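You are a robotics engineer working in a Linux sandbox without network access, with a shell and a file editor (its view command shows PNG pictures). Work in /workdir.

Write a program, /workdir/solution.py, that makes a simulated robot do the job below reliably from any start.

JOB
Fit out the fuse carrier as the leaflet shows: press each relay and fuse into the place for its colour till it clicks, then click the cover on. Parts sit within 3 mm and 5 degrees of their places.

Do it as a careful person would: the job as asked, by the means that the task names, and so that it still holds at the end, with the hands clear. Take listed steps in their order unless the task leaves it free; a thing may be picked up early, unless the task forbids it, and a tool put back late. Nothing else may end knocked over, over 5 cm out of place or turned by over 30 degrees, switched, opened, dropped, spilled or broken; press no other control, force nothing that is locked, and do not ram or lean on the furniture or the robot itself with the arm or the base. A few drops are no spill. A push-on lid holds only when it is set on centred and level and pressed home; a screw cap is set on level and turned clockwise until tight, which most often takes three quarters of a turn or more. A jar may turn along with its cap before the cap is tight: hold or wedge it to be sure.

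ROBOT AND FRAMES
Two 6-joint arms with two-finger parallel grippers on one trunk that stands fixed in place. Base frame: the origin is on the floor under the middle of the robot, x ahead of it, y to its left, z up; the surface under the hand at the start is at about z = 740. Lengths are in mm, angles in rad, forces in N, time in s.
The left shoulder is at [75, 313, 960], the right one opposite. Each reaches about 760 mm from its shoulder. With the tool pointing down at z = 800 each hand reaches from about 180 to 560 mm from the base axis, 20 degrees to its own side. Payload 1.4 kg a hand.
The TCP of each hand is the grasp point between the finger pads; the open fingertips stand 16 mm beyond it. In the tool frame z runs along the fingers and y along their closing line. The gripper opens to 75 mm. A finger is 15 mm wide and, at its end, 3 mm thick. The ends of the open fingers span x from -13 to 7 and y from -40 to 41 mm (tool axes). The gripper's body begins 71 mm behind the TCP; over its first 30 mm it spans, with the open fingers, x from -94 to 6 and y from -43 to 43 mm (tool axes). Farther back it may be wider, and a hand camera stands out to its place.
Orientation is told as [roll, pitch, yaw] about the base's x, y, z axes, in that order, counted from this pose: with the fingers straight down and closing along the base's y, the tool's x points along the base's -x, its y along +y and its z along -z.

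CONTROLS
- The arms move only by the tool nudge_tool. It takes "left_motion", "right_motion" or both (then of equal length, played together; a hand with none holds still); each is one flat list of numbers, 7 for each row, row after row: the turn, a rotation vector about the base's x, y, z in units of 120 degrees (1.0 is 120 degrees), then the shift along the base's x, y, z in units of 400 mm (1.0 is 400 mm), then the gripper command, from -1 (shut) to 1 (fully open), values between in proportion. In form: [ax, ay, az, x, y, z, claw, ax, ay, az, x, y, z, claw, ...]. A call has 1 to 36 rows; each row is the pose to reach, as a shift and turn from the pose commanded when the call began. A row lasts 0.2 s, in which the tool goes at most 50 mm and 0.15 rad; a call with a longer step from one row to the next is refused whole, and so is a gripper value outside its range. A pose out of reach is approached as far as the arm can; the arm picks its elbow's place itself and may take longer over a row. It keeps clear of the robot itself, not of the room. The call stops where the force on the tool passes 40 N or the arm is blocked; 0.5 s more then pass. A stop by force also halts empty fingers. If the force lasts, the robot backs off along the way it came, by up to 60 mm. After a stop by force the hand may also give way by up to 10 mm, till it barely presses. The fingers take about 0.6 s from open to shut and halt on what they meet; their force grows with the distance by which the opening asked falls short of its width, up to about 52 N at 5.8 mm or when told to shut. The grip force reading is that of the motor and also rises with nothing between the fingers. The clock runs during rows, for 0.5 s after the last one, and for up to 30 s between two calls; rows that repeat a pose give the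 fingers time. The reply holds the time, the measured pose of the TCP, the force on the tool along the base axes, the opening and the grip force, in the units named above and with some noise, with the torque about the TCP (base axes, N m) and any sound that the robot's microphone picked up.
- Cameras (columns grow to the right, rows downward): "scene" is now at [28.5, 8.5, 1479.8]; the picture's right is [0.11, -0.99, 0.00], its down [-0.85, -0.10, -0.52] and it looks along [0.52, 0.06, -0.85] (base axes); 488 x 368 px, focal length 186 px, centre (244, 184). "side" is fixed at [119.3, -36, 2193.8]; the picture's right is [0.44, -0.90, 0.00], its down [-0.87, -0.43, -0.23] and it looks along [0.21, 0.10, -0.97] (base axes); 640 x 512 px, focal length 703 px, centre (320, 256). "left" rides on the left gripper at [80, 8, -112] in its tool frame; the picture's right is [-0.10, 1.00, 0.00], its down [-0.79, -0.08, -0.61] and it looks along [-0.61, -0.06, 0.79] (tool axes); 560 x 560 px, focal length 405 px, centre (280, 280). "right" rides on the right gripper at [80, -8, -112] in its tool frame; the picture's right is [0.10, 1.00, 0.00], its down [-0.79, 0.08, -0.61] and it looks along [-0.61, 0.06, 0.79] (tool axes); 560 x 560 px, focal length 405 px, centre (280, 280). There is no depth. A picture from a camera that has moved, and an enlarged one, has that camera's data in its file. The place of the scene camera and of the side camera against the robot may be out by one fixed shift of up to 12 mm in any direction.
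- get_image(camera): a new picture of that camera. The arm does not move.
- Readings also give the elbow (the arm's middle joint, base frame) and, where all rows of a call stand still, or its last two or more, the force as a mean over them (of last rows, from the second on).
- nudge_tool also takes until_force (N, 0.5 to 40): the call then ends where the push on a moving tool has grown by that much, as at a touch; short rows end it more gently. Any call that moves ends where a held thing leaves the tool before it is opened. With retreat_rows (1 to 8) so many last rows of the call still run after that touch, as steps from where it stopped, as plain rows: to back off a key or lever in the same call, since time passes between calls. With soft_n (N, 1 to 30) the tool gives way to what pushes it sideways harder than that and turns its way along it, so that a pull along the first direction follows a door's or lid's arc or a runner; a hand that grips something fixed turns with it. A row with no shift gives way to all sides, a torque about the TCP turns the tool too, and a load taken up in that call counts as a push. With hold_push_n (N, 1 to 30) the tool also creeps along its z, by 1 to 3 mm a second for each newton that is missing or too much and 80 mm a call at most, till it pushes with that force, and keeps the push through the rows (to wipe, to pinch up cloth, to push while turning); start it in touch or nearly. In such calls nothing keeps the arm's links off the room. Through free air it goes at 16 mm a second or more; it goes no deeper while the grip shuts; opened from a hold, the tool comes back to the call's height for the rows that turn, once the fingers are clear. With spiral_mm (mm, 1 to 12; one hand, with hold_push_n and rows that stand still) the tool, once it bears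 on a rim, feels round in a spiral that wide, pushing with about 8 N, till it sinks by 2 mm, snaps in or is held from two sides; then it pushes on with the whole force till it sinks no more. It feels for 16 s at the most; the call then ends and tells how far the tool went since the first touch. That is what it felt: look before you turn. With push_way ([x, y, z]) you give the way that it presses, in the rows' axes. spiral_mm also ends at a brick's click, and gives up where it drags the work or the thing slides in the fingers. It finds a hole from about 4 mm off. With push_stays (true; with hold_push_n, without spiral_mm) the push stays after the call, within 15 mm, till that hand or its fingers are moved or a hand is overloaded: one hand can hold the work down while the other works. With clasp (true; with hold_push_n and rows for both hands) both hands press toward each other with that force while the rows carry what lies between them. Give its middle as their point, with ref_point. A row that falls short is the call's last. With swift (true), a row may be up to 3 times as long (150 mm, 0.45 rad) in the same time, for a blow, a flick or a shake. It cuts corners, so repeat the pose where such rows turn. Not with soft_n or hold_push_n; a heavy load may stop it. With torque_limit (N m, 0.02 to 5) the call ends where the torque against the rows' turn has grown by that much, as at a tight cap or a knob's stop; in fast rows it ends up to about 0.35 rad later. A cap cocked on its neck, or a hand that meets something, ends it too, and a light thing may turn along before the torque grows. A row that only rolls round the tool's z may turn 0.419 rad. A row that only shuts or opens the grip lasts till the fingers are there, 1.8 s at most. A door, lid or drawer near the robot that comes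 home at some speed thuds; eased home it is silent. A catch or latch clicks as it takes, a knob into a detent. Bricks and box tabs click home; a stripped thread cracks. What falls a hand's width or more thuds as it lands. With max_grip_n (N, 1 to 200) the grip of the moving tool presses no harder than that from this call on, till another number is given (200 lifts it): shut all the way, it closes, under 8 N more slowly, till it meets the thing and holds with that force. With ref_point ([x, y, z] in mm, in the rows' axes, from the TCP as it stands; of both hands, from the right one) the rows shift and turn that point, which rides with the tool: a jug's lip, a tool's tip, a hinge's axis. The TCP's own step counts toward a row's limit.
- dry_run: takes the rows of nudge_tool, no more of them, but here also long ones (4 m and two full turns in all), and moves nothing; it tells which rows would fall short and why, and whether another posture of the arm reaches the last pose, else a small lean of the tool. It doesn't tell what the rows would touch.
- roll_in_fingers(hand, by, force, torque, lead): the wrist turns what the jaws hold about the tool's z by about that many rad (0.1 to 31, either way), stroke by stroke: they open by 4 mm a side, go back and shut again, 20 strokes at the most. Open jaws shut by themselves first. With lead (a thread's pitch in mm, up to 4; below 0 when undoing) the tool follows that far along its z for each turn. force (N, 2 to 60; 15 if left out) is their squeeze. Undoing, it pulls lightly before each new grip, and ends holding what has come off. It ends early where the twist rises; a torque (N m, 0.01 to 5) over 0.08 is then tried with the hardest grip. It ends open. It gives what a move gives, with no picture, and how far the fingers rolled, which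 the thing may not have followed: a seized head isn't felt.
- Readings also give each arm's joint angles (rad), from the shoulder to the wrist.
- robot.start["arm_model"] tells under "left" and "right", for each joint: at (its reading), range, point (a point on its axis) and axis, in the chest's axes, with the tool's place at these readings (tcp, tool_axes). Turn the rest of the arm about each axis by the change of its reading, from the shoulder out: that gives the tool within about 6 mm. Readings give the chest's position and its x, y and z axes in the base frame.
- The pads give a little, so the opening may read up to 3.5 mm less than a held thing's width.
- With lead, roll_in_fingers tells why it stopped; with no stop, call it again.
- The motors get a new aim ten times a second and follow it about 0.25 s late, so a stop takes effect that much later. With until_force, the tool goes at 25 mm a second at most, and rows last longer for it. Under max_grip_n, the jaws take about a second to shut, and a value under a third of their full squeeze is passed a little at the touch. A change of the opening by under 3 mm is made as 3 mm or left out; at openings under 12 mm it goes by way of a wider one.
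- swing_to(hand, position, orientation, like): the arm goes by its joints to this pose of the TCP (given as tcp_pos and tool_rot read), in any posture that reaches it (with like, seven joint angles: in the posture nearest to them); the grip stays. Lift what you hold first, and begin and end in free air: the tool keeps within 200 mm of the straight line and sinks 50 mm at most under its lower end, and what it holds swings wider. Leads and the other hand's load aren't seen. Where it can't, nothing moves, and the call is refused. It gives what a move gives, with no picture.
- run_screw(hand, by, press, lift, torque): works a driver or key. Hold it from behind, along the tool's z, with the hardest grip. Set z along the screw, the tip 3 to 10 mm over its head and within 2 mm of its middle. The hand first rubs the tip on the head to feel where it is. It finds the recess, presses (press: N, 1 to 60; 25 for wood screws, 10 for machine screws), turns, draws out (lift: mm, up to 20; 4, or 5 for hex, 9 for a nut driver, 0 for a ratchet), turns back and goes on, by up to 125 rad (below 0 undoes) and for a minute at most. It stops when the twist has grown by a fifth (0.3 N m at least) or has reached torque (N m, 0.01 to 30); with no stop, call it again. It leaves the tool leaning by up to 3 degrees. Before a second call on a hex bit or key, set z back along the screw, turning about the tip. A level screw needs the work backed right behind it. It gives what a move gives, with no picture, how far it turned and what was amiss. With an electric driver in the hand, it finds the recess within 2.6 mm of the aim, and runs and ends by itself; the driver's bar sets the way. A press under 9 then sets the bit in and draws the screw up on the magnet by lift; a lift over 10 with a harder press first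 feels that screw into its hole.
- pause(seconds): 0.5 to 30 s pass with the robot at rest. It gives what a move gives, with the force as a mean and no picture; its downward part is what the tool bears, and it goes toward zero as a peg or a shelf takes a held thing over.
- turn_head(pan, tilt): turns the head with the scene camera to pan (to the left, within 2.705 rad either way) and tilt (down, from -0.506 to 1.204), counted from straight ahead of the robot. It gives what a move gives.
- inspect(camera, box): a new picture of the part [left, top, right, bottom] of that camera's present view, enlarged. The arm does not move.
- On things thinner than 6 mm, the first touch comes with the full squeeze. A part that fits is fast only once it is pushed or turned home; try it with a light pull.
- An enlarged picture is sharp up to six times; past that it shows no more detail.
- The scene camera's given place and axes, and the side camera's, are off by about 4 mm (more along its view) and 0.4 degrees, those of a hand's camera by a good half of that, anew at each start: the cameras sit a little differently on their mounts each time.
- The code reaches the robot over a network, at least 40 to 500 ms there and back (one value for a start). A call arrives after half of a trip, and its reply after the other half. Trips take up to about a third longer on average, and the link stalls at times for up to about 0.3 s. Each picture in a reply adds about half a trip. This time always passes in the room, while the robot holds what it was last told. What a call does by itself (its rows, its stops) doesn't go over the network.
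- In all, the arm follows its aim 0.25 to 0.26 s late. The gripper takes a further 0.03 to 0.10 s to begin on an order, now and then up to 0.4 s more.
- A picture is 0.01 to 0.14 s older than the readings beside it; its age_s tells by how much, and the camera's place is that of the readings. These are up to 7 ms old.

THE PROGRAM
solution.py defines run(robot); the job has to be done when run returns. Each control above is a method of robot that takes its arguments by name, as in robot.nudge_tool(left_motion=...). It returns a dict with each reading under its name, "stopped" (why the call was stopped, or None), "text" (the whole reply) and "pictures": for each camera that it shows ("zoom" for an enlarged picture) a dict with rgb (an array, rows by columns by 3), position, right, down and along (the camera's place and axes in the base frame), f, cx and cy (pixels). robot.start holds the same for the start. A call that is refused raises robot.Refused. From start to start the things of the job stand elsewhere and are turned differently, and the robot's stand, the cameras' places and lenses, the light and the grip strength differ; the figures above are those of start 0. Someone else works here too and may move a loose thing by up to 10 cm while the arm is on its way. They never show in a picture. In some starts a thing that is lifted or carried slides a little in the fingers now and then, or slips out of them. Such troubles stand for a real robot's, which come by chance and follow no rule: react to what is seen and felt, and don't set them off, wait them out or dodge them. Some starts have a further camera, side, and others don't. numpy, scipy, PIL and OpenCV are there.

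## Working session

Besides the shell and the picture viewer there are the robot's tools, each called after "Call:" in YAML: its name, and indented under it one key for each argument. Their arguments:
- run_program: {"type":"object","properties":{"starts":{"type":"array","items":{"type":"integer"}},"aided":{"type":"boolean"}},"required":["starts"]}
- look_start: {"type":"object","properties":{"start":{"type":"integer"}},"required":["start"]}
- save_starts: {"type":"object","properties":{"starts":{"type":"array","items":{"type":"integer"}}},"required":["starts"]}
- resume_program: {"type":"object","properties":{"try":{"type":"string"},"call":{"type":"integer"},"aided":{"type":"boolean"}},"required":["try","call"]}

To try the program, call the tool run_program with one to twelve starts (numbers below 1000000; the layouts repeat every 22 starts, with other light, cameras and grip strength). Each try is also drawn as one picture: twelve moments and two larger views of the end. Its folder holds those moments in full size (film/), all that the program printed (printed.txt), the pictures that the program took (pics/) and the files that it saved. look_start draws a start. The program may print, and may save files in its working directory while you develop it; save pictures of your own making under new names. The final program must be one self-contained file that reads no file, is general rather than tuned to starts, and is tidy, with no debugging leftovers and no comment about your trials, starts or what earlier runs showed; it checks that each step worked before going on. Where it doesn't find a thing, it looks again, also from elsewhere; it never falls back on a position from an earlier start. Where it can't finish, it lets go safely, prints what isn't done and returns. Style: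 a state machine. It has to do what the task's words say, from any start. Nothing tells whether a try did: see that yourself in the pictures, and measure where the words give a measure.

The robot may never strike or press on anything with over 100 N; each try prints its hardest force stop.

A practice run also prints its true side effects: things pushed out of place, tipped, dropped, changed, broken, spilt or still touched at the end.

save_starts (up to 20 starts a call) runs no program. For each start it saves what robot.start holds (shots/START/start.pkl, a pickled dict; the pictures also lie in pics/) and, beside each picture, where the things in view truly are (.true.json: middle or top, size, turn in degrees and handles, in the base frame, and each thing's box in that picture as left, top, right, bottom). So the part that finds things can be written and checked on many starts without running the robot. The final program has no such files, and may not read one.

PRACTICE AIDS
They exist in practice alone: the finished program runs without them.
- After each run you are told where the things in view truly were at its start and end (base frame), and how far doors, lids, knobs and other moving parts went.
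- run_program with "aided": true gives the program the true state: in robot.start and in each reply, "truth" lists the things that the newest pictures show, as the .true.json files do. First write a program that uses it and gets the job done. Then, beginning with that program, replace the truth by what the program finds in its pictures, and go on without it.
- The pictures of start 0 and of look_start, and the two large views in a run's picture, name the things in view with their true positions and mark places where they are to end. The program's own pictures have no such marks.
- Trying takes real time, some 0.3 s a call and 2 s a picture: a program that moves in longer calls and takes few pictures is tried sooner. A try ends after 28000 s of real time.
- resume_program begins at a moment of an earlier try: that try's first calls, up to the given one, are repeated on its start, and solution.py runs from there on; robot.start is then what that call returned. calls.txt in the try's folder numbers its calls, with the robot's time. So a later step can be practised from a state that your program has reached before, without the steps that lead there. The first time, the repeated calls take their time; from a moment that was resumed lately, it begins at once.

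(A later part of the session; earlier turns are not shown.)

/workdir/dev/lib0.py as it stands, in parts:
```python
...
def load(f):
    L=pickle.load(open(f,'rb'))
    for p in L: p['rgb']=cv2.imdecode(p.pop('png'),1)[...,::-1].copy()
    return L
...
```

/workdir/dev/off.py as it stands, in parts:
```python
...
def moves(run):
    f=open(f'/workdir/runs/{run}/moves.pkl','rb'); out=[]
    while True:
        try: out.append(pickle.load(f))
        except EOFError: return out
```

```bash
cd /workdir && cat src/k_planner.py
```

```text
# ----------------------------------------------------------------- planning

HALF_TURNS = np.array([np.eye(4), turn(2, np.pi)])   # every part fits either way round
STANDOFF = 32.0   # how far short of its goal a hand stops to look
SIDE_GRIP = (58 * DEG, 215 * DEG)   # grips that leave a part's top free for the other hand


class Grips:
    """Ways to hold a thing, each as the tool's pose in the thing's frame."""

    def __init__(self, shape, tools):
        self.shape, self.tools = shape, tools
        self.axis = np.abs(tools[:, :3, 1]).argmax(1)   # along which the fingers close
        self.width = (shape.high - shape.low)[self.axis]
        self.angle = np.arctan2(tools[:, 2, 0], -tools[:, 2, 2])   # 0 straight from the top
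        self.from_top = (self.angle > -57 * DEG) & (self.angle < 42 * DEG)
        self.from_side = (self.angle - SIDE_GRIP[0]) % (2 * np.pi) < SIDE_GRIP[1] - SIDE_GRIP[0]
        pad = corners(np.arange(-9, 7.1, 1.0), 0, np.arange(1.5, 15.6, 1.0))
        pad = pad[FINGER[0].distance(pad + EY) < 0.01]
        self.bite = (shape.body.distance(place(tools, pad)) < 0).mean(1)   # the pad's share that bears

    @staticmethod
    def of(arm):
        """The one grip that a hand has on its part."""
        return Grips(arm.part.shape, inverse(arm.hold)[None])

    @staticmethod
    def usual(shape):
        angles = np.arange(-66, 31, 6) if shape is COVER else np.arange(-180, 180, 7.5)
        depths = {FUSE: (3.2, 1.8, 0), RELAY: (1, -3), COVER: (6, 2)}[shape]
        quarter, angle, depth = grid(np.arange(4) * np.pi / 2, angles * DEG, depths)
        spot = shape.middle - vectors(z=2.5 * np.sin(angle) ** 2)
        if shape is COVER:   # a hand that has to lean far takes the handle by its near end
            spot = shape.middle - vectors(x=16 * np.cos(quarter) ** 2 * (angle < -57 * DEG))
        return Grips(shape, turn(2, quarter) @ shift(spot) @ turn(1, angle) @ POINTING_DOWN
                     @ shift(vectors(z=depth) - FINGERTIP))


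GRIPS = {shape: Grips.usual(shape) for shape in (FUSE, RELAY, COVER)}
LOAD_SKIN = {shape: np.vstack([skin(piece, 30 if shape is COVER else 12) for piece in shape.pieces]) for shape in GRIPS}


def load_skin(arm):
    return place(arm.hold, LOAD_SKIN[arm.part.shape]) if arm.part else None


def backed(tool, distance=STANDOFF):
    return tool @ shift(-distance * EZ)


def raised(tool, height):
    return shift(vectors(z=height)) @ tool


def short_of(tool, shape, distance=STANDOFF):
    """Where a hand stops on its way to a grip: back along its fingers, and as far above the cover's long handle."""
    return raised(backed(tool, distance), distance * (1 + tool[..., 2, 2]) * (shape is COVER))


def cheapest(costs, surcharge, most=400, batch=16):
    """The index with the least cost once a slow surcharge is added, and that cost; None if there is none."""
    order = np.argsort(costs)[:min(most, np.isfinite(costs).sum())]
    best = None, np.inf
    for first in range(0, len(order), batch):
        chosen = order[first:first + batch]
        if costs[chosen[0]] > best[1] - 0.02:
            break
        totals = costs[chosen] + surcharge(chosen)
        if totals.min() < best[1]:
            best = chosen[totals.argmin()], totals.min()
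    return best


def crowding(room, ample=5.0):
    """A cost for little room; infinite for none."""
    return np.where(room > 0, np.maximum(1 - room / ample, 0) ** 2, np.inf)


def nearby(solids, points):
    return [solid for solid in solids if solid.distance(points).min() < 120]


def screening(arm, tools, points, screens):
    """A cost, from 0 to 1, for points that the hand's camera doesn't see at each pose of the tool."""
    return hidden_by(screens, points, place(tools, arm.mount[None, :3, 3])).mean(1) ** 2


@dataclass
class Reach:
    """A planned pose of one hand on a thing."""
    arm: Arm
    grip: np.ndarray   # the tool's pose in the thing's frame
    opening: float
    frame: np.ndarray = None   # where the thing is to be, if not where it is now
    force: float = 0.0         # with which shut fingertips bear down to slide it


class Planner:
    """Finds grips, postures and paths that are in reach and clear of everything."""

    def __init__(self, rig, scene):
        self.rig, self.scene = rig, scene
        self.random = np.random.default_rng(0)
        self.drags = []   # where each drag so far began, and its way

    def room(self, arm, joints, width, obstacles, load=None, caution=1.0):
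        """The room to spare between an arm and the obstacles, for each posture."""
        frames = arm.frames_at(joints)
        hand = arm.hand.skin(width)
        margins = caution * (np.minimum(0.07 * (FINGERTIP[2] - hand[:, 2]), 10) + 0.5)
        rooms = [clearance(obstacles, place(frames[-1], hand)) - margins]
        rooms += [clearance(obstacles, place(frame, points)) - 8 for frame, points in zip(frames[2:], LINK_SKINS)]
        if load is not None:
            rooms.append(clearance(obstacles, place(frames[-1], load)) - 1)
        return np.concatenate(rooms, -1).min(-1)

    def path(self, arm, goal):
        """A joint path through free air."""
        obstacles = self.scene.obstacles() + self.rig.other(arm).solids(loaded=True)

        def lifted(joints, height):
            tool = arm.tool_at(joints)
            inward = unit((arm.base - tool[:3, 3]) * (1, 1, 0))
            joints = arm.joints_for(shift((EZ + 0.2 * inward) * height) @ tool)
            return np.clip(joints, JOINT_LOW + 0.05, JOINT_HIGH - 0.05)

        def shortfall(stops):
            parts = [np.linspace(a, b, int(np.abs(b - a).max() / 0.05) + 2) for a, b in zip(stops, stops[1:])]
            joints = np.vstack(parts)
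            room = self.room(arm, joints, arm.width, obstacles, load_skin(arm))
            way = np.r_[0, np.cumsum(length(np.diff(forward(arm.stand, joints)[:, :3, 3], axis=0)))]
            return (np.minimum(np.minimum(room[0] + 0.2 * way, room[-1] + 0.2 * (way[-1] - way)) - 4, 18) - room).max()

        ends = np.array([arm.joints, goal])
        routes = [[]] + [[lifted(end, height) for end, height in zip(ends, heights) if height]
                         for heights in ((0, 60), (60, 0), (60, 60), (130, 130))]
        routes += [[lifted(ends[0], 60 * (k % 2)), ends.mean(0) + self.random.normal((0, -0.4, 0.2, 0, 0, 0), 0.3),
                    lifted(goal, 60 * (k // 2 % 2))] for k in range(24)]
        best = np.inf, None
        for route in routes:
            route = [np.clip(stop, JOINT_LOW + 0.02, JOINT_HIGH - 0.02) for stop in route] + [goal]
            best = min(best, (shortfall([arm.joints] + route), route), key=lambda pair: pair[0])
            if best[0] <= 0:
                break
        trace("  path", arm.name, len(best[1]), best[0])
        if best[0] > 10:
            raise Setback("no clear path")
        return best[1]

    def vantage(self, arm, point, distances, liking):
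        """A posture in which the hand's camera sees a point past the fingers; `liking` rates joints and sight lines."""
        count = 1500
        yaw, pitch, roll = self.random.uniform((-2.0, -0.8, -0.7), (2.0, 0.6, 0.7), (count, 3)).T
        turned = turn(2, heading(point - arm.base) + yaw) @ turn(1, pitch) @ turn(0, roll) @ POINTING_DOWN
        sights = place(turned, unit(np.array([-0.33, 0, 0.95])))
        eyes = point - sights * self.random.uniform(*distances, (count, 1))
        joints = arm.joints_for(shift(eyes - place(turned, arm.mount[:3, 3])) @ turned)
        obstacles = self.scene.obstacles() + self.rig.other(arm).solids()
        index, _ = cheapest(0.3 * arm.awkwardness(joints) - liking(joints, sights),
                            lambda some: crowding(self.room(arm, joints[some], arm.width, obstacles) - 24))
        return None if index is None else joints[index]

    def lookout(self, arm, tool, thing):
        """The posture in which a hand stops to look at a thing: short of it, and high enough to see past the others."""
        tools = raised(short_of(tool, thing.shape), np.array([0, 25, 50, 80]))
        joints = arm.joints_for(tools)
        costs = screening(arm, tools, thing.solids()[0].corners, self.scene.solids(thing)) + (0, 0.2, 0.25, 0.3)
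        return joints[np.argmin(costs + (joint_room(joints) < -0.02))]

    def seatings(self, arm, grips, socket):
        """For each grip, the cost of pressing the part home with it, and the seat's pose that goes with that."""
        seats = socket.seat @ HALF_TURNS
        costs = np.full((2, len(grips.tools)), np.inf)
        obstacles = self.scene.obstacles(socket) if socket.shape is not COVER else NEAR_TRUNK + [
            solid for leaflet in self.scene.all_of(LEAFLET) for solid in leaflet.solids()]
        for seat, cost in zip(seats, costs):
            tools = self.scene.carrier @ seat @ grips.tools
            joints = arm.joints_for(tools)
            rough = (2 * arm.awkwardness(joints) + arm.awkwardness(arm.joints_for(raised(tools, 50))) + 1 - grips.bite
                     + grips.angle ** 2 + 0.3 * (grips.width > 50))
            for width in set(grips.width):
                some = np.isfinite(rough) & grips.from_top & (grips.width == width) & (joints[:, 2] > ELBOW_BEND + 0.4)
                cost[some] = rough[some] + crowding(self.room(arm, joints[some], width + 8, obstacles))
        return costs.min(0), seats[costs.argmin(0)]

    def steps_to_go(self, socket):
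        """For each arm and usual grip, about how many more holds it takes to seat the part."""
        grips = GRIPS[socket.shape]
        seatings = {arm: self.seatings(arm, grips, socket)[0] for arm in self.rig.arms}
        crosswise = {arm: np.array([costs[grips.axis != axis].min() for axis in (0, 1)])[grips.axis]
                     for arm, costs in seatings.items()}
        steps = {}
        for arm in self.rig.arms:
            taken = crosswise[self.rig.other(arm)]
            options = [0.3 * seatings[arm], np.where(np.isfinite(np.minimum(taken, crosswise[arm])), 3.0, 5.0)]
            if socket.shape is not COVER:
                options.append(np.where(grips.from_side, np.minimum(1 + 0.2 * taken, 3), np.inf)
                               + np.maximum(80 * DEG - abs(grips.angle), 0))
            if socket.shape is RELAY:
                options.append(np.where(grips.from_top, 2.5, np.inf))
            tried = sum((grips.axis == held.axis) * np.exp(8 * np.cos(grips.angle - held.angle) - 8)
                        for holder, held in socket.dead_ends[1:] if holder is arm)
            steps[arm] = np.min(options, 0) + tried
        return steps

    def pick(self, thing, steps, frame=None, most=400):
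        """The best way to pick a thing up where it lies, or at a given pose, and its cost."""
        grips, frame = GRIPS[thing.shape], thing.frame if frame is None else frame
        obstacles = self.scene.obstacles(thing)
        ground = [obstacles.pop()] + thing.shape.solids(frame)[1:] * (thing.shape is COVER)
        tools, body = frame @ grips.tools, place(frame, thing.shape.body.corners)
        standoffs = short_of(tools, thing.shape)
        screens = nearby(obstacles, body)
        best = None, np.inf
        for arm, gap in itertools.product(self.rig.arms, (6.0, 3.0)):
            joints, before = arm.joints_for(tools), arm.joints_for(standoffs)

            def surcharge(some):
                out = 3 * screening(arm, standoffs[some], body, screens)
                for width in set(grips.width[some]):
                    same = grips.width[some] == width
                    at, off, opening = joints[some[same]], before[some[same]], width + 2 * gap
                    out[same] += (1.5 * crowding(self.room(arm, np.array([at, off]), opening, obstacles).min(0))
                                  + crowding(self.room(arm, at, opening, ground) + 0.5, 0.5))
                return out

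            costs = (steps[arm] + 0.6 * (arm.awkwardness(joints) + arm.awkwardness(before)) + 0.4 * (gap < 5)
                     + 0.2 / np.maximum(grips.bite, 1e-3) + 2 * (1 + tools[:, 2, 2]))
            costs[(grips.bite < 0.15) | (tools[:, 2, 2] > -0.38)] = np.inf
            index, cost = cheapest(np.where(costs < best[1], costs, np.inf), surcharge, most)
            if cost < best[1]:
                best = Reach(arm, grips.tools[index], grips.width[index] + 2 * gap), cost
        return best

    def put_down(self, arm, steps):
        """A free spot on the table for the held thing, from where it can be picked up best; None if there is none."""
        thing, grips = arm.part, GRIPS[arm.part.shape]
        shape, scene = thing.shape, self.scene
        spots = corners(np.arange(230, 700, 22), np.arange(-560, 561, 22), scene.table)
        ring = place(turn(2, np.arange(8) * np.pi / 4), 60 * EX)
        free = clearance(scene.solids(), spots + 3 * EZ, 80)
        keep = (free > min(shape.radius + 8, 65)) & scene.bare(spots) & (
            scene.bare(spots[:, None] + ring) | (clearance(scene.solids(), spots[:, None] + ring, 80) < 70)).all(1)
        if not keep.any():
            return None
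        rests = np.array([rest @ half for rest in RESTS.get(shape, [np.eye(4)]) for half in HALF_TURNS])
        rests = rests[(rests @ inverse(arm.hold))[:, 2, 2] < (0 if shape is COVER else -0.45)]
        count = 9000
        spot, rest = self.random.choice(np.flatnonzero(keep), count), self.random.choice(rests, count)
        frames = shape.resting(shift(spots[spot]) @ turn(2, self.random.uniform(0, 2 * np.pi, count)) @ rest
                               @ shift(-shape.middle), scene.table)
        tools = frames @ inverse(arm.hold)
        joints = arm.joints_for(tools)
        costs = (arm.awkwardness(joints) + arm.awkwardness(arm.joints_for(raised(tools, STANDOFF))) - free[spot] / 100
                 + length(spots[spot] - (350, 0, scene.table)) / 800
                 + 1.2 * (shape is FUSE) * (abs(rest[:, 2, 0]) < 0.9))
        onward = np.full(count, 9.0)
        for picker in self.rig.arms:
            square = (np.abs(np.sin(2 * grips.angle)) < 0.01) | (grips.angle < 0) & grips.from_top
            order = np.argsort(np.where(square, steps[picker] - 0.01 * grips.bite, np.inf))[:square.sum()]
            _, firsts = np.unique(grips.tools[order, :3, :3].round(2) + 0.0, axis=0, return_index=True)
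            for index in order[firsts]:
                tools = frames @ grips.tools[index]
                steep = tools[:, 2, 2] < np.where(rest[:, 2, 2] > 0.9, -0.55, -0.75)
                some = np.isfinite(costs) & steep & (onward > steps[picker][index])
                effort = steps[picker][index] + picker.awkwardness(picker.joints_for(tools[some]))
                onward[some] = np.minimum(onward[some], effort)
        solids = scene.solids()

        def surcharge(some):
            return (crowding(self.room(arm, joints[some], arm.width + 14, solids + NEAR_TRUNK), 15)
                    + crowding(self.room(arm, joints[some], arm.width, scene.obstacles()[-1:]) + 3, 1)
                    + crowding(clearance(solids, place(frames[some], LOAD_SKIN[shape])).min(1) - 8, 25))

        options = []
        while len(options) < 8 and (choice := cheapest(costs + onward, surcharge, 3000, 64))[0] is not None:
            index, cost = choice
            excess = min(self.pick(thing, steps, frames[index], 100)[1], 9) - onward[index]
            trace("  put down", cost, onward[index], excess)
            options.append((cost + excess, index))
            if excess < 1.3:
                break
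            costs[length(spots[spot] - spots[spot[index]]) < 50] = np.inf
        return frames[min(options)[1]] if options else None

    def handover(self, giver, wanted):
        """Where the other hand can take the held part with one of the usual grips, rated by `wanted`."""
        taker, shape = self.rig.other(giver), giver.part.shape
        usual, held = GRIPS[shape].tools, Grips.of(giver)
        eased = shift(2 * EZ - 3 * unit(usual[:, :3, 0] * (1, 1, 0))) @ usual   # farther from the giving fingers
        grips, wanted = Grips(shape, np.vstack([usual, eased])), np.r_[wanted, wanted + 0.15]
        giving = [solid for width in held.width[0] + np.array([0, 10])
                  for solid in giver.hand.solids(width, held.tools[0])]
        wanted = np.where(grips.axis != held.axis[0], wanted, np.inf)
        for index in np.flatnonzero(np.isfinite(wanted)):
            tool, opening = grips.tools[index], grips.width[index] + 12
            leaving = place(np.array([backed(held.tools[0], d) for d in (0, 20, 45)]), giver.hand.skin(held.width[0]))
            gap = min(clearance(giving, place(np.array([tool, backed(tool)]), taker.hand.skin(opening))).min(),
                      clearance(taker.hand.solids(opening, tool), leaving).min())
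            wanted[index] += 2 * crowding(gap, 6)
        count = 30000
        spots = self.random.uniform((260, -260, 60), (520, 260, 200), (count, 3)) + EZ * self.scene.table
        yaw, pitch, roll = self.random.uniform((-1.4, -1.5, -np.pi), (1.4, 0.3, np.pi), (count, 3)).T
        tools = (shift(spots) @ turn(2, heading(spots - giver.base) + yaw) @ turn(1, pitch) @ turn(2, roll)
                 @ POINTING_DOWN)
        gives, frames = giver.joints_for(tools), tools @ giver.hold
        base = (giver.awkwardness(gives) + giver.awkwardness(giver.joints_for(backed(tools, 45)))
                + (spots[:, 2] - self.scene.table) / 200
                + 1 - clearance(self.scene.tops(), spots * (1, 1, 0) + EZ * (self.scene.table + 2), 70) / 70)
        gives, frames, base = (a[np.isfinite(base)] for a in (gives, frames, base))
        obstacles = self.scene.obstacles()
        best = None, np.inf
        for index in np.argsort(wanted)[:min(9, np.isfinite(wanted).sum())]:
            tools, opening = frames @ grips.tools[index], grips.width[index] + 12
            takes = taker.joints_for(np.array([tools, backed(tools)]))

            def surcharge(some):
                apart = [min(self.room(taker, takes[:, k], opening, giver.solids(gives[k])[-len(LINKS):]).min(),
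                             self.room(giver, gives[k], giver.width, taker.solids(takes[0, k])[-len(LINKS):]))
                         for k in some]
                return crowding(np.min([self.room(taker, takes[:, some], opening, obstacles).min(0), apart,
                                        self.room(giver, gives[some], giver.width, obstacles)], 0) - 10, 15)

            costs = wanted[index] + base + taker.awkwardness(takes).sum(0)
            choice, cost = cheapest(np.where(costs < best[1], costs, np.inf), surcharge, 200)
            if cost < best[1]:
                best = Reach(taker, grips.tools[index], opening, frames[choice]), cost
        trace("  handover", best[1], np.sort(wanted)[:3])
        return best[0]

    def touch(self, thing, frames, obstacles, points, force=0.0, suits=None):
        """How shut fingertips can be at one of these points and go along with a thing through these poses.

        `suits` tells which turns of the tool will do. Unless they bear down, the fingers begin clear of the thing.
        """
        spot, yaw, lean, roll = grid(range(len(points)), np.arange(-40, 41, 10) * DEG, np.arange(0, 73, 4) * DEG,
                                     np.arange(-105, 106, 15) * DEG)
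        body = thing.solids()[0].corners
        screens = nearby(obstacles[:-1], body)
        best = None, np.inf
        for arm in self.rig.arms:
            turned = turn(2, heading(thing.middle - arm.base) + yaw) @ turn(1, -lean) @ turn(2, roll) @ POINTING_DOWN
            ends = place(turned, corners((-3, 6), (-2.5, 2.5), FINGERTIP[2]))
            bearing = np.exp(ends[..., 2:].min(1, keepdims=True) - ends[..., 2:])
            tools = shift(points[spot] - (ends * bearing).sum(1) / bearing.sum(1)) @ turned
            joints = arm.joints_for(np.array(frames)[:, None] @ inverse(thing.frame) @ tools)
            costs = arm.awkwardness(joints).mean(0) + lean ** 2 + 0.1 * abs(roll) + 0.05 * spot

            def surcharge(some):
                room = 3 * clearance([] if force else thing.solids(), place(tools[some], arm.hand.skin(0))).min(1) - 4
                for postures in joints[:, some]:
                    clear = room > 0
                    room[clear] = np.minimum(room[clear],
                                             self.room(arm, postures[clear], 0, obstacles, caution=0.4) + 1)
                return crowding(room, 8) + 2 * screening(arm, backed(tools[some]), body, screens)

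            costs = np.where((costs < best[1]) & (suits is None or suits(turned[:, :3, :3])), costs, np.inf)
            index, cost = cheapest(costs, surcharge, 800, 32)
            if cost < best[1]:
                best = Reach(arm, inverse(thing.frame) @ tools[index], 0.0, frames[-1], force), cost
        return best[0]

    def stroke(self, thing, way, far, obstacles, attempt):
        """How shut fingertips can slide a thing: by friction on its top, hooked over its far edge, or from behind."""
        frames = shift(np.outer(np.linspace(0, far + 12, far // 12 + 2), way)) @ thing.frame   # the arm trails its aim
        solids, force = thing.solids(), 3 + 3 * WEIGHTS[thing.shape]
        line = thing.middle - np.outer(np.arange(200), way)
        edge = np.flatnonzero(solids[0].distance(line) < 0).max()
        hook = vectors(*line[edge + 7, :2], solids[0].corners[:, 2].max() - 1)
        line[:, 2] = min(solid.corners[:, 2].min() for solid in solids) + (4 if thing.shape is FUSE else 9)
        behind = line[np.flatnonzero(clearance(solids, line) < 6).max(initial=0)::7][:3]

        def pads_down(turned):   # only the pads' ends have the friction to drag with
            return (abs(unit(thing.frame[:3, :3] @ np.round(thing.frame[2, :3])) @ turned)[:, :2] < 0.52).all(1)

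        def leaning_over(turned):
            return (turned[:, 2, 2] > -0.85) & (unit(turned[:, :2, 2]) @ way[:2] < -0.8)

        def facing(turned):   # the fingers' back edge is slanted and would push the thing aside
            return (way @ turned)[:, 0] > -0.4

        methods = [(thing.top_spots(), force, pads_down), (hook[None], 2.0, leaning_over), (behind, 0.0, facing)]
        reaches = (self.touch(thing, frames, obstacles, *method) for method in methods[::-1 if attempt % 2 else 1])
        return next(filter(None, reaches), None)

    def way_out(self, thing, spots):
        """How far a thing would have to slide from each of these spots, round the others, to lie free and near."""
        cell, corner = 10.0, WORK_AREA.min(0)
        xs, ys = (np.arange(0, span, cell) for span in np.ptp(WORK_AREA[:, :2], axis=0))
        cells = corner + vectors(*np.meshgrid(xs, ys, indexing="ij"), 3)
        gaps = clearance(self.scene.solids(thing), cells, 110) - min(0.6 * thing.shape.radius, 65)
        away = np.min([length((cells - arm.base)[..., :2]) for arm in self.rig.arms], 0)
        toll = cell * (20 * np.exp(-np.maximum(gaps, 0) / 6) + np.exp((away - 680) / 30))
        to_go = np.where((gaps > 35) & (away < 540), 0, 1e4)
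        for _ in range(60):
            to_go = np.minimum(to_go, grey_erosion(to_go, structure=-cell * np.hypot(*np.mgrid[-1:2, -1:2])) + toll)
        return map_coordinates(to_go, (spots - corner)[:, :2].T / cell, order=1, mode="nearest")

    def drag(self, thing, steps):
        """How to slide a thing with the fingertips to where it can be picked up, or at least nearer to there."""
        solids, obstacles = self.scene.solids(thing), self.scene.obstacles(thing)
        points = place(thing.frame, LOAD_SKIN[thing.shape])
        tight = min(clearance(solids, points).min() - 1.5, 2)
        angle, far = grid(np.arange(24) * np.pi / 12, (20, 40, 80, 130))
        ways = vectors(np.cos(angle), np.sin(angle))
        moves = ways * far[:, None]
        gaps = clearance(solids, points + (np.linspace(0, 1, 12)[:, None, None] * moves)[..., None, :]).min(-1)
        to_go = self.way_out(thing, thing.middle + np.vstack([moves, np.zeros(3)]))
        costs = to_go[:-1] / 100 + abs(far - 40) / 200 - gaps[-1] / 40 + 3 * (gaps.min(0) < tight)
        futile = [way for spot, way in self.drags if length(spot - thing.middle) < 10]
        costs += sum(np.exp(8 * (ways @ way - 1)) for way in futile[1:])
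        fallback = None
        for rank, index in enumerate(k for k in np.argsort(costs) if to_go[k] < to_go[-1] + 5):
            if fallback and rank >= 14:
                break
            reach = self.stroke(thing, ways[index], far[index], obstacles, len(futile))
            if reach and self.pick(thing, steps, shift(moves[index]) @ thing.frame, 60)[0]:
                return reach
            fallback = fallback or reach
        return fallback
```

```bash
cd /workdir && cat src/h_robot.py; grep -n "def resting" -A14 src/e_shapes.py; ls runs/046_start24 runs/046_start24/states | head -30
```

```text
# --------------------------------------------------------------- the robot

FULL_OPENING = 75.0
ROW_SHIFT, ROW_TURN, MOST_ROWS = 45.0, 0.135, 36
ROW_UNITS = np.array([400.0] * 3 + [120 * DEG] * 3)
# Prior spread of what is calibrated: joint offsets, sag, play, the camera's seat and the arm's stand.
ARM_PRIOR = np.array([[0.02, 0.02, 0.02, 0.05, 0.06, 0.06],
                      [1e-5, 0.01, 0.01, 0.01, 0.005, 1e-5],
                      [0.002, 0.001, 0.001, 0.002, 0.003, 0.003],
                      [2.0, 2.0, 5.0, 0.004, 0.004, 0.004],
                      [4.0, 4.0, 2.0, 0.008, 0.008, 1e-5]])
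# How far each joint rests short of its aim, without and with its load: always, and against the way that it went.
DROOP = np.array([[0.0, 2.3, -3.4, 0.5, 0.0, 0.0], [0.0, -4.0, 2.5, -2.8, -3.0, 0.0]]) / 1000
FRICTION = np.array([[3.3, 6.1, 3.1, 5.0, 3.6, 4.8], [0.0, 8.5, 3.3, 2.8, 8.4, 0.0]]) / 1000
WEIGHTS = {FUSE: 0.05, RELAY: 0.2, COVER: 1.5}   # N


def camera_pose(picture):
    axes = np.column_stack([picture["right"], picture["down"], picture["along"]])
    return pose(Rotation.from_matrix(axes).as_matrix(), picture["position"])


class Arm:
    """One arm's latest readings, and what calibration says about its true pose."""

    def __init__(self, name, start):
        self.name = name
        chest = pose(np.transpose(start["chest axes"]), start["chest position"])
        axis, shoulder = place(chest, start["arm_model"][name]["point"][:2])
        self.base = np.array([axis[0], axis[1], shoulder[2]])
        self.drawn_stand = shift(self.base)
        self.errors = np.zeros_like(ARM_PRIOR)
        self.drift = np.zeros(6)   # the way that each joint last went, from -1 to 1
        self.joints = None
        self.read(start)
        self.aim = self.joints     # where the motors are told to go
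        self.troubles = []         # postures in which a step has failed
        self.opening = self.width
        self.drawn_mount = inverse(forward(self.drawn_stand, self.joints)) @ camera_pose(start["pictures"][name])
        self.hand = Hand(self.drawn_mount)
        self.part = None           # what the hand holds
        self.hold = None           # and its pose in the tool frame

    def read(self, reply):
        turned = pose(Rotation.from_euler("xyz", reply[self.name + "_tool_rot"]).as_matrix())
        self.note_pose(shift(reply[self.name + "_tcp_pos"]) @ turned @ POINTING_DOWN)
        self.width, self.posture = reply[self.name + "_width"], reply[self.name + "_joint angles"]
        self.force = np.array(reply[self.name + "_contact_force"])  # DEV
        self.torque = np.array(reply[self.name + "_ft_torque"]) * 1000  # DEV

    def note_pose(self, reading):
        joints = solve_joints(self.drawn_stand, reading)
        if self.joints is not None:
            self.drift = np.clip(self.drift + (joints - self.joints) / 0.002, -1, 1)
        self.joints = joints

    def misreading(self, joints, drift=0.0):
        return self.errors[0] + self.errors[1] * gravity_load(self.drawn_stand, joints) + self.errors[2] * drift

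    def frames_at(self, joints, drift=0.0):
        return link_frames(self.stand, joints + self.misreading(joints, drift))

    def tool_at(self, joints, drift=0.0):
        return self.frames_at(joints, drift)[-1]

    def joints_for(self, tool):
        """The readings at which the tool truly has this pose."""
        joints = solve_joints(self.stand, tool)
        return joints - self.misreading(joints - self.errors[0])

    @property
    def tool(self):
        return self.tool_at(self.joints, self.drift)

    def solids(self, joints=None, loaded=False):
        """The bulk of the hand, of the arm's links and, if asked for, of what it holds."""
        frames = self.frames_at(self.joints if joints is None else joints, self.drift)
        load = self.part.shape.solids(frames[-1] @ self.hold) if loaded and self.part else []
        return self.hand.solids(self.spread, frames[-1]) + [link.at(f) for link, f in zip(LINKS, frames[1:])] + load

    @property
    def spread(self):
        """How far apart the pads are; on a held thing the opening reads less than that."""
        if self.part is None:
            return self.width
        return (self.part.shape.high - self.part.shape.low)[np.abs(self.hold[1, :3]).argmax()]

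    def lag(self, joints, way):
        """How far the joints stay short of their aims in each of these postures."""
        load = gravity_load(self.drawn_stand, joints)
        lag = DROOP[0] + DROOP[1] * load + (FRICTION[0] + FRICTION[1] * abs(load)) * way
        if self.part:
            middles = place(self.tool_at(joints) @ self.hold, self.part.shape.corners.mean(0))
            lag -= [self.strain(posture, middle, WEIGHTS[self.part.shape]) for posture, middle in zip(joints, middles)]
        return lag

    def awkwardness(self, joints):
        """A cost for postures near those that failed and near the joints' ends; infinite beyond the ends."""
        room = np.minimum(joints - JOINT_LOW, JOINT_HIGH - joints)
        cost = np.exp(-np.maximum(room, 0) / (0.1, 0.1, 0.3, 0.1, 0.1, 0.1)).sum(-1)
        cost += sum(0.7 * np.exp(-(length(joints - trouble) / 0.4) ** 2) for trouble in self.troubles)
        return np.where(room.min(-1) > 0.015, cost, np.inf)

    def strain(self, joints, point, force):
        """How far the soft joints must be aimed past a posture to push straight down at a point."""
        return -force * jacobian(self.stand, joints + self.misreading(joints), point)[2] / STIFFNESS

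    @property
    def mount(self):
        return self.drawn_mount @ from_twist(self.errors[3])

    @property
    def stand(self):
        return self.drawn_stand @ from_twist(self.errors[4])


class Rig:
    """The robot's controls, in terms of joint paths and calibrated pictures."""

    def __init__(self, robot):
        self.robot = robot
        self.arms = [Arm(name, robot.start) for name in ("left", "right")]
        self.lenses = dict(robot.start["pictures"])
        self.balance = {camera: np.ones(3) for camera in self.lenses}
        self.head_error = np.eye(4)
        self.reply = robot.start  # DEV
        self.clicks = 0
        self.popped = False   # a seated part has been heard to come unlatched

    def other(self, arm):
        return self.arms[arm is self.arms[0]]

    def call(self, control, **arguments):
        try:
            reply = getattr(self.robot, control)(**arguments)
        except self.robot.Refused as refusal:
            raise Setback(f"{control} was refused: {refusal}") from refusal
        if "left_tcp_pos" in reply:
            self.reply = reply  # DEV
            for arm in self.arms:
                arm.read(reply)
        self.clicks += any(sound in reply["text"] for sound in ("click", "snap"))
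        self.popped |= "pop" in reply["text"].partition("heard")[2]
        return reply

    # Pictures

    def lens(self, camera, frame=None):
        """A camera's whole field of view, as it stands or at a given pose, without a new picture."""
        picture = self.lenses[camera]
        if frame is None:
            arm = next((a for a in self.arms if a.name == camera), None)
            frame = arm.tool @ arm.mount if arm else camera_pose(picture) @ self.head_error
        return View(camera, picture["rgb"], picture["f"], np.array([picture["cx"], picture["cy"]]) - 0.5, frame)

    def picture(self, camera, box=None):
        """A new picture of a camera's view, or of a box in it, with its colour cast taken out."""
        if box is None:
            picture = self.call("get_image", camera=camera)["pictures"][camera]
        else:
            picture = self.call("inspect", camera=camera, box=[round(v) for v in box])["pictures"]["zoom"]
        view = View(camera, balanced(picture["rgb"], self.balance[camera]), picture["f"],
                    np.array([picture["cx"], picture["cy"]]) - 0.5, camera_pose(picture) @ self.head_error)
        for arm in self.arms:
            if arm.name == camera:
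                arm.note_pose(camera_pose(picture) @ inverse(arm.drawn_mount))
                view.frame = arm.tool @ arm.mount
        return view

    def look(self, camera, points=None):
        """A new picture, enlarged as far as still shows the given points, and exposed for the table."""
        box = None
        if points is not None:
            lens = self.lens(camera)
            pixels = np.clip(lens.pixels(points), 0, lens.size)
            size = lens.size * np.clip((np.ptp(pixels, axis=0) / lens.size).max(), 1 / 6, 1)
            corner = np.round(np.clip((pixels.min(0) + pixels.max(0) - size) / 2, 0, lens.size - np.ceil(size)))
            box = np.r_[corner, corner + size]
        view = self.picture(camera, box)
        small = cv2.resize(view.rgb, None, fx=0.2, fy=0.2, interpolation=cv2.INTER_AREA)
        table = small[likeness(small, "table") > 0.5, 1]
        if len(table) > 0.04 * small.size:
            view.rgb *= np.clip(TABLE_COLOUR[1] / np.percentile(table, 60), 0.7, 1.4)
        trace("view", view, self)
        return view

    def panorama(self, points, zoom=5):
        """One sharp head picture of all these points, put together from enlarged ones."""
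        wide = self.look("scene")
        pixels = np.clip(wide.pixels(points), 0, wide.size - 1)
        tile = wide.size // zoom
        low = np.minimum(np.floor(pixels.min(0)), wide.size - tile)
        span = np.maximum(np.ceil(pixels.max(0)) - low, tile)
        size = tuple((span * zoom).astype(int))
        whole = View("scene", None, wide.focal * zoom, (wide.centre - low + 0.5) * zoom - 0.5, wide.frame)

        def enlarged(view, image):
            factor = whole.focal / view.focal
            warp = np.column_stack([np.eye(2) * factor, whole.centre - view.centre * factor])
            return cv2.warpAffine(image, warp, size)

        whole.rgb = enlarged(wide, wide.rgb)
        starts = [np.linspace(0, s - t, int(np.ceil((s - 2) / (t - 2)))) for s, t in zip(span, tile)]
        for corner in np.round(low + np.column_stack(grid(*starts))):
            view = self.picture("scene", np.r_[corner, corner + tile])
            inside = enlarged(view, np.ones(view.rgb.shape[:2], np.float32)) > 0.999
            sharp = enlarged(view, view.rgb)[inside]
            whole.rgb[inside] = sharp * whole.rgb[inside].mean(0, float) / sharp.mean(0, float)
        trace("view", whole, self)
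        return whole

    def balance_on_table(self, views, level, blockers):
        """Set a camera's colour balance from the table in some of its pictures."""
        spots = corners(np.arange(250, 700, 12), np.arange(-450, 450, 12), level)
        colours = np.vstack([sample(blur(view.rgb, 1.5), view.pixels(spots))[
            view.shows(view.pixels(spots)) & ~hidden_by(blockers, spots, view.eye, 12)] for view in views])
        if len(colours) > 20:
            lit = colours[colours.sum(1) >= np.percentile(colours.sum(1), 25)]
            self.balance[views[0].camera] *= TABLE_COLOUR / np.median(lit, axis=0)

    def turn_head(self, pan, tilt):
        self.call("turn_head", pan=float(pan), tilt=float(tilt))
        self.call("pause", seconds=0.5)
        self.lenses["scene"] = self.call("get_image", camera="scene")["pictures"]["scene"]

    # Motion

    def send(self, arm, aims, **options):
        """Aim the joints at each of these in turn; tells why the arm stopped, if it did."""
        rows, last = [], arm.aim
        for aim in np.clip(aims, JOINT_LOW - (0, 0, 0.08, 0.01, 0, 0.02), JOINT_HIGH + (0, 0, 0, 0.01, 0, 0.02)):
            for count in itertools.count(1):
                stretch = np.linspace(last, aim, count + 1)
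                tools = forward(arm.drawn_stand, stretch)
                steps = offset_between(tools[:-1], tools[1:])
                if length(steps[:, :3]).max() < ROW_SHIFT and length(steps[:, 3:]).max() < ROW_TURN:
                    break
            rows.extend(stretch[1:])
            last = aim
        for first in range(0, len(rows), MOST_ROWS):
            batch = np.array(rows[first:first + MOST_ROWS])
            offsets = offset_between(forward(arm.drawn_stand, arm.aim), forward(arm.drawn_stand, batch)) / ROW_UNITS
            claw = np.full(len(batch), np.clip(2 * arm.opening / FULL_OPENING - 1, -1, 1))
            motion = np.column_stack([offsets[:, 3:], offsets[:, :3], claw]).ravel().tolist()
            reply = self.call("nudge_tool", **{arm.name + "_motion": motion}, **options)
            arm.aim = batch[-1]
            if reply["stopped"] or f"{arm.name} hand out of reach" in reply["text"]:
                stopped = reply["stopped"] or "the arm can't go there"
                trace("  stopped", arm.name, stopped)
                arm.aim = arm.joints
                return stopped
        return None

    def follow(self, arm, path, strain=0.0):
        """Go along a joint path, leading each joint by its lag."""
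        path = np.atleast_2d(path)
        steps = np.diff(np.vstack([arm.joints, path]), axis=0)
        ways = list(itertools.accumulate(steps / 0.004, lambda way, step: np.clip(way + step, -1, 1), initial=0))[1:]
        return self.send(arm, path + arm.lag(path, np.array(ways)) + strain)

    def glide(self, arm, tool, pace=8.0, force=0.0):
        """Move the tool in a straight line, `pace` mm a row, bearing down with a force, and ease it to rest."""
        start = arm.tool_at(arm.joints)
        offset = offset_between(start, tool)
        span = max(length(offset[:3]), 150 * length(offset[3:]), 1.0)
        left = [0.0, 0.4]
        while left[-1] < span:
            left.append(left[-1] + min(left[-1] + 0.2, pace))
        tools = moved(start, (1 - np.array(left[-2::-1]) / span)[:, None] * offset)
        path = arm.joints_for(tools)
        strain = [arm.strain(joints, place(at, FINGERTIP), force) for joints, at in zip(path, tools)] if force else 0.0
        return self.follow(arm, path, strain)

    def push(self, arm, tool, point, force):
        """From a touch, push straight down through a point toward a pose of the tool, and ease off again."""
        rising = np.linspace(0, 1, min(int(force / 1.5) + 2, 16))
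        shares = np.r_[rising[1:], 1, 1, rising[:0:-4], 0]
        path = np.tile(arm.joints_for(tool), (len(shares), 1))
        return self.follow(arm, path, np.outer(shares, arm.strain(arm.joints, point, force)))

    def anchor(self, arm):
        """In free air, tell the arm its aim outright, so that shifts count from a known pose again."""
        tool = forward(arm.drawn_stand, arm.aim)
        turned = Rotation.from_matrix((tool @ inverse(POINTING_DOWN))[:3, :3])
        with contextlib.suppress(Setback):
            self.call("swing_to", hand=arm.name, position=tool[:3, 3].tolist(),
                      orientation=turned.as_euler("xyz").tolist(), like=list(arm.posture))

    def set_opening(self, arm, opening, **options):
        arm.opening = opening
        return self.send(arm, [arm.aim], **options)
54:    def resting(self, frame, level):
55-        """The same pose, raised or lowered till the thing bears on a level."""
56-        return shift(vectors(z=level - place(frame, self.corners)[..., 2].min(-1))) @ frame
57-
58-
59-FUSE = Shape("fuse", [bevelled(4.5, 14.5, 0, 22, 1.2)] + [blade(0, y, 4.05, 12) for y in (-8.5, 8.5)])
60-RELAY = Shape("relay", [bevelled(15, 12, 2.5, 27.9, 1.5), Solid.block(15, 11.9, 0, 2.5)]
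61-              + [blade(x, y, 3.3, 11.1) for x, y in ((-9.5, 0), (9.5, 0), (0, -6.5), (0, 6.5))])
62-COVER = Shape("cover", [bevelled(30, 7, 44.5, 66.7, 1.8)], 4.0, clear=[Solid.block(128.3, 61.3, 0, 44.5)])
63-RACKS = [Shape("fuse rack", [Solid.block(75, 56, 0, 20)], 6.0), Shape("relay rack", [Solid.block(110, 24, 0, 20)], 6.0)]
64-PAGE = shift(2 * EZ) @ turn(0, 60 * DEG)   # the leaflet's face, from the middle of its lower edge
65-LEAFLET = Shape("leaflet", [Solid.around(corners((-210, 210), (0, 300), (-1, 0))).at(PAGE)], 12.0)
66-LEAFLET_STAND = Solid.around(np.vstack([LEAFLET.corners, corners((-210, 210), (0, 195), 0)]))
67-PLAN = Shape("plan", [Solid.block(68.5, 30.8, -0.1, 0)], 4.0)   # the leaflet's picture from above
68-PLAN_ON_LEAFLET, PLAN_SCALE = PAGE @ shift((125.3, 63.6, 0)), 0.443
runs/046_start24:
calls.txt
film
film.png
log.txt
moves.pkl
pics
printed.txt
solution.py
states
views

runs/046_start24/states:
0106_READ_LEAFLET.pkl
0107_CHOOSE.pkl
0120_APPROACH.pkl
0123_GRASP.pkl
0127_DECIDE.pkl
0127_PUT_DOWN.pkl
0133_APPROACH.pkl
0136_GRASP.pkl
0140_DECIDE.pkl
0140_PUT_DOWN.pkl
0146_APPROACH.pkl
0152_CHOOSE.pkl
0152_RECOVER.pkl
0167_SEARCH.pkl
0236_CHECK.pkl
0236_RECOVER.pkl
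0239_CHOOSE.pkl
```

```bash
cd /workdir/dev && cat harness.py | head -120; python - <<'E'
import pickle,numpy as np
np.set_printoptions(precision=3,suppress=True,linewidth=200)
m=pickle.load(open('../runs/046_start24/moves.pkl','rb'))
print(type(m),len(m)); print(m[0] if not isinstance(m,dict) else list(m)[:5])
E
```

```text
import pickle as _pk, time as _time, os as _os
np.set_printoptions(precision=2, suppress=True, linewidth=250)
_LOG = open('log.txt', 'w'); _N = [0]; _T0 = _time.time(); _CALLS = [0]; _TRUTH = [None]
_os.makedirs('views', exist_ok=True)
def trace(*w):
    if w and isinstance(w[0], str) and w[0] == 'view':
        v, rig = w[1:]; _N[0] += 1; v.n = _N[0]
        d = dict(v.__dict__); d['rgb'] = cv2.imencode('.png', np.clip(v.rgb[..., ::-1]*.8, 0, 255).round().astype(np.uint8), [cv2.IMWRITE_PNG_COMPRESSION, 1])[1]
        if v.free is not None: d['free'] = cv2.imencode('.png', v.free)[1]
        d['arms'] = {a.name: dict(joints=a.joints, drift=a.drift, tool=a.tool, width=a.width, hold=a.hold, mount=a.mount) for a in rig.arms}
        d['gain'] = 1.25; d['truth'] = _TRUTH[0]; d['call'] = _CALLS[0]
        _pk.dump(d, open(f'views/{_N[0]:04d}.pkl', 'wb')); return
    s = ' '.join(f'{x:.2f}' if isinstance(x, (float, np.floating)) else ' '.join(str(x).split()) if isinstance(x, np.ndarray) else str(x) for x in w)
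    print(f'c{_CALLS[0]} v{_N[0]} {_time.time()-_T0:.0f}s {s}', file=_LOG, flush=True)
_call = Rig.call
def _logged(self, control, **k):
    _CALLS[0] += 1
    r = _call(self, control, **k)
    _TRUTH[0] = r.get('truth', _TRUTH[0])
    x = [l for l in r['text'].split('\n') if not l.startswith(('left_', 'right_', 't:', 'chest', 'head', 'right joints', 'left joints', 'stopped in', 'stops so far'))]
    if x and control not in ('inspect', 'get_image'): trace('  TEXT', ' | '.join(x)[:300])
    return r
Rig.call = _logged

import traceback as _tb, gzip as _gz, types as _ty
_os.makedirs('states', exist_ok=True)
_MOVES = open('moves.pkl', 'wb')
_send = Rig.send
def _sent(self, arm, aims, **k):
    q0, a0, parts = arm.joints, arm.aim, None
    r = _send(self, arm, aims, **k)
    _pk.dump(dict(call=_CALLS[0], arm=arm.name, q0=q0, aim0=a0, aims=np.array(aims), q1=arm.joints, stopped=r, parts=parts, force=arm.force, torque=arm.torque, width=arm.width, opening=arm.opening, t=self.reply['t'], goal=getattr(arm, 'goal', None)), _MOVES); _MOVES.flush()
    arm.goal = None
    return r
Rig.send = _sent
_follow = Rig.follow
def _followed(self, arm, path, *a, **k):
    arm.goal = np.atleast_2d(path)[-1]
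    return _follow(self, arm, path, *a, **k)
Rig.follow = _followed
SNAP
_trace = trace
def trace(*w):
    if w and isinstance(w[0], str) and w[0] == 'STATE' and JOB.calibrated:
        save_job(f'states/{_CALLS[0]:04d}_{w[1]}.pkl', JOB, globals())
        w += (f't={JOB.rig.reply["t"]:.0f}',)
    if w and isinstance(w[0], str) and w[0] == 'SETBACK' and not isinstance(w[1], Setback): _trace('CRASH', _tb.format_exc())
    _trace(*w)

def resumed(robot, path):
    job = load_job(path, robot, globals()); globals()['JOB'] = job
    name = _os.path.basename(path)[:-4]
    _CALLS[0] = int(name[:4]); job.state = State[name[5:]]
    _TRUTH[0] = robot.start.get('truth')
    return job

def finish_job(job):
    try: job.run()
    except Exception:
        trace('CRASH', _tb.format_exc()); raise

def run(robot):
    job = Job(robot); globals()['JOB'] = job
    finish_job(job)
<class 'dict'> 14
['call', 'arm', 'q0', 'aim0', 'aims']
```

```bash
cd /workdir/dev && python - <<'E'
import pickle,numpy as np
np.set_printoptions(precision=3,suppress=True,linewidth=200)
f=open('../runs/046_start24/moves.pkl','rb')
while True:
    try: m=pickle.load(f)
    except EOFError: break
    if 140<=m['call']<=147: print(m['call'],m['arm'],'goal',m['goal'],'q1',m['q1'],m['stopped'],m['force'],m['width'])
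E
grep -n "JOINT_LOW\b.*=\|JOINT_HIGH.*=\|ELBOW_BEND *=\|^TRUNK\|^NEAR_TRUNK" ../src/*.py | head
```

```text
140 right goal [ 0.195  1.109  0.891  0.371 -0.123  0.083] q1 [ 0.196  1.113  0.896  0.376 -0.121  0.083] None [-1.1  0.  -3. ] 13.7
141 right goal [ 0.769  0.644  1.662  0.86   0.858 -1.562] q1 [ 0.745  0.623  1.654  0.829  0.836 -1.561] None [ 2.5 -2.6 -0.2] 13.7
143 right goal [ 0.77   0.686  1.689  0.79   0.858 -1.562] q1 [ 0.749  0.667  1.68   0.742  0.846 -1.553] None [ 3.8 -1.6  2.2] 13.7
144 right goal [ 0.77   0.713  1.702  0.75   0.858 -1.562] q1 [ 0.749  0.677  1.681  0.725  0.86  -1.579] None [ 0.6 -4.1  5.5] 13.7
145 right goal None q1 [ 0.769  0.696  1.688  0.728  0.877 -1.577] None [ 0.4 -0.3  1. ] 25.5
146 right goal [ 0.707  0.668  1.64   0.873  0.881 -1.667] q1 [ 0.709  0.667  1.642  0.871  0.881 -1.666] None [ 0.3  0.3 -1. ] 25.5
147 right goal [-1.2 -0.3  1.9  1.3  0.   0. ] q1 [-1.203 -0.306  1.907  1.292  0.003 -0.001] None [ 0.4 -0.3  1.2] 25.5
../src/b_kinematics.py:3:UPPER_ARM, FOREARM, ELBOW_BEND = 264.0, 252.2, 0.2402
../src/b_kinematics.py:7:JOINT_LOW = np.array([-2.0, -1.0, ELBOW_BEND + 0.12, -1.52, -1.45, -2.03])
../src/b_kinematics.py:8:JOINT_HIGH = np.array([2.0, 2.0, 2.85, 1.52, 1.45, 2.03])
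../src/j_scene.py:9:TRUNK = [Solid.around(corners((-150, 150), (-400, 400), (860, 902))),
../src/j_scene.py:11:NEAR_TRUNK = [solid.grown(22) for solid in TRUNK]
```

View /workdir/runs/046_start24/film.png

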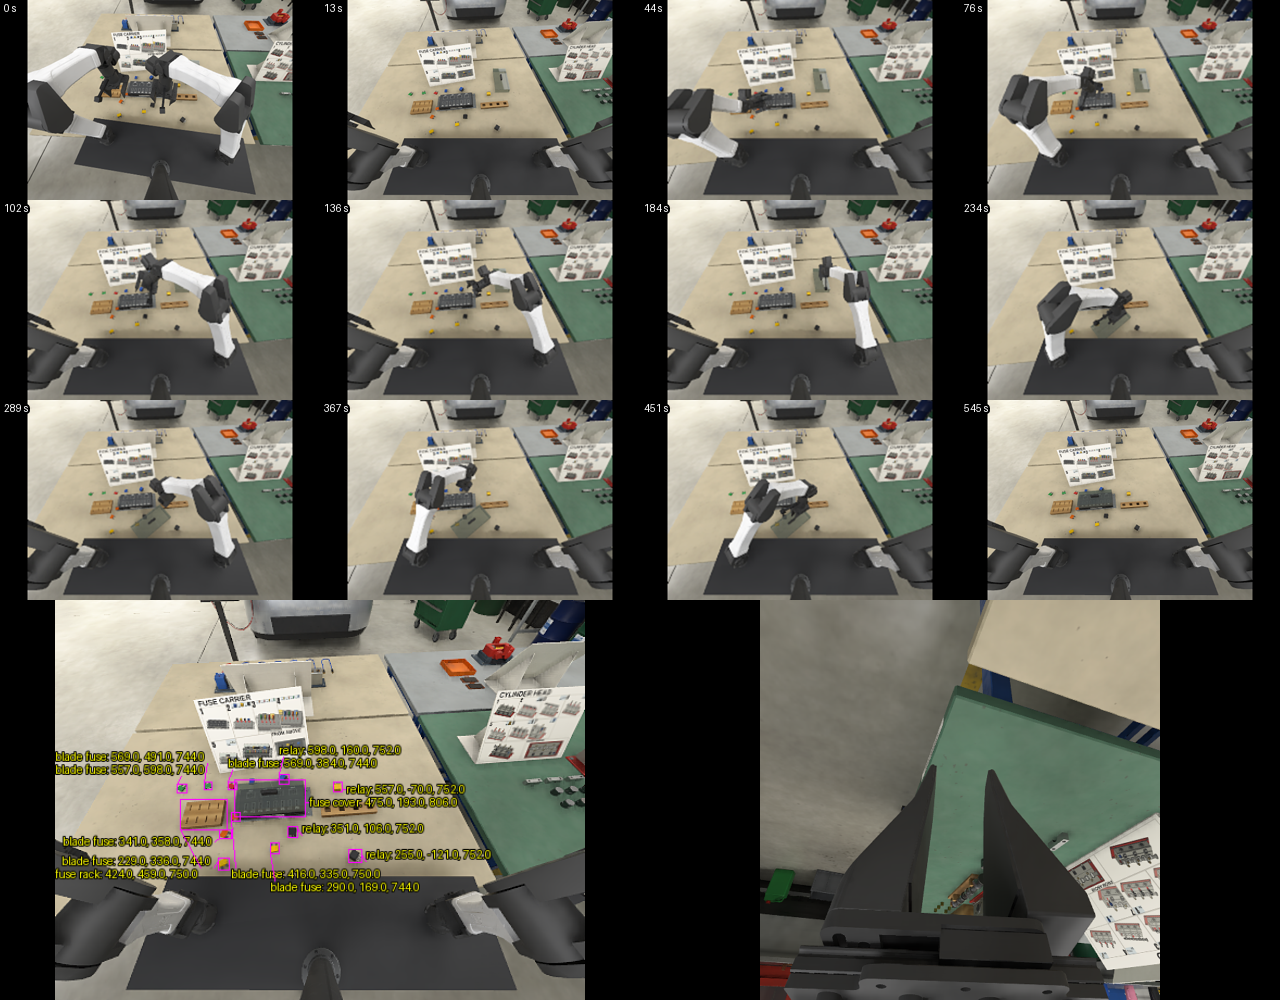

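```bash
cd /workdir/dev && cat tr.py; python - <<'E'
import pickle,numpy as np
np.set_printoptions(precision=1,suppress=True,linewidth=200)
for n in (34,35,36,37,38,39,40):
    d=pickle.load(open(f'../runs/046_start24/views/{n:04d}.pkl','rb'))
    t=d['truth']
    print(n,d['camera'] if 'camera' in d else d.get('name'),d['call'])
    for x in (t or []):
        s=str(x)
        if 'cover' in s[:60] or (n==34 and ('rack' in s[:60] or 'carrier' in s[:60] or 'tray' in s[:60])): print('   ',s[:230])
E
```

```text
"""tr.py RUN x y [r]: history of the truth near a spot"""
import sys,glob,pickle,numpy as np
run=sys.argv[1]; p=np.array([float(sys.argv[2]),float(sys.argv[3])]); r=float(sys.argv[4]) if len(sys.argv)>4 else 12; last=None
for f in sorted(glob.glob(f'/workdir/runs/{run}/views/*.pkl')):
    d=pickle.load(open(f,'rb')); T=[(t['name'][-5:],t['centre'],t['yaw'],t.get('tilt')) for t in d['truth'] or [] if np.hypot(*(np.array(t['centre'][:2])-p))<r and t['name'] in ('blade fuse','relay','fuse cover')]
    if T and T!=last: print(f"c{d['call']} v{int(f[-8:-4])}",*[f"{n} {' '.join(str(int(x)) for x in c)} y{y:.0f} t{t}" for n,c,y,t in T]); last=T
34 scene 120
    {'name': 'fuse cover', 'centre': [702.0, -185.0, 773.0], 'size': [257.0, 123.0, 67.0], 'yaw': -179.0, 'tilt': 0, 'foot_top_z': [740.0, 807.0]}
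    {'name': 'fuse rack', 'centre': [424.0, 459.0, 750.0], 'size': [150.0, 112.0, 20.0], 'yaw': -85.0, 'tilt': 0, 'foot_top_z': [740.0, 760.0]}
35 right 123
    {'name': 'fuse cover', 'centre': [702.0, -185.0, 773.0], 'size': [257.0, 123.0, 67.0], 'yaw': -179.0, 'tilt': 0, 'foot_top_z': [740.0, 807.0]}
36 right 136
    {'name': 'fuse cover', 'centre': [695.0, -190.0, 773.0], 'size': [257.0, 123.0, 67.0], 'yaw': -179.0, 'tilt': 0, 'foot_top_z': [740.0, 807.0]}
37 left 151
    {'name': 'fuse cover', 'centre': [287.0, 61.0, 785.0], 'size': [257.0, 123.0, 67.0], 'yaw': -49.0, 'tilt': 11, 'foot_top_z': [740.0, 830.0]}
38 left 152
    {'name': 'fuse cover', 'centre': [287.0, 61.0, 785.0], 'size': [257.0, 123.0, 67.0], 'yaw': -49.0, 'tilt': 11, 'foot_top_z': [740.0, 830.0]}
39 scene 155
    {'name': 'fuse cover', 'centre': [287.0, 61.0, 785.0], 'size': [257.0, 123.0, 67.0], 'yaw': -49.0, 'tilt': 11, 'foot_top_z': [740.0, 830.0]}
40 scene 167
    {'name': 'fuse cover', 'centre': [287.0, 61.0, 785.0], 'size': [257.0, 123.0, 67.0], 'yaw': -49.0, 'tilt': 11, 'foot_top_z': [740.0, 830.0]}
```

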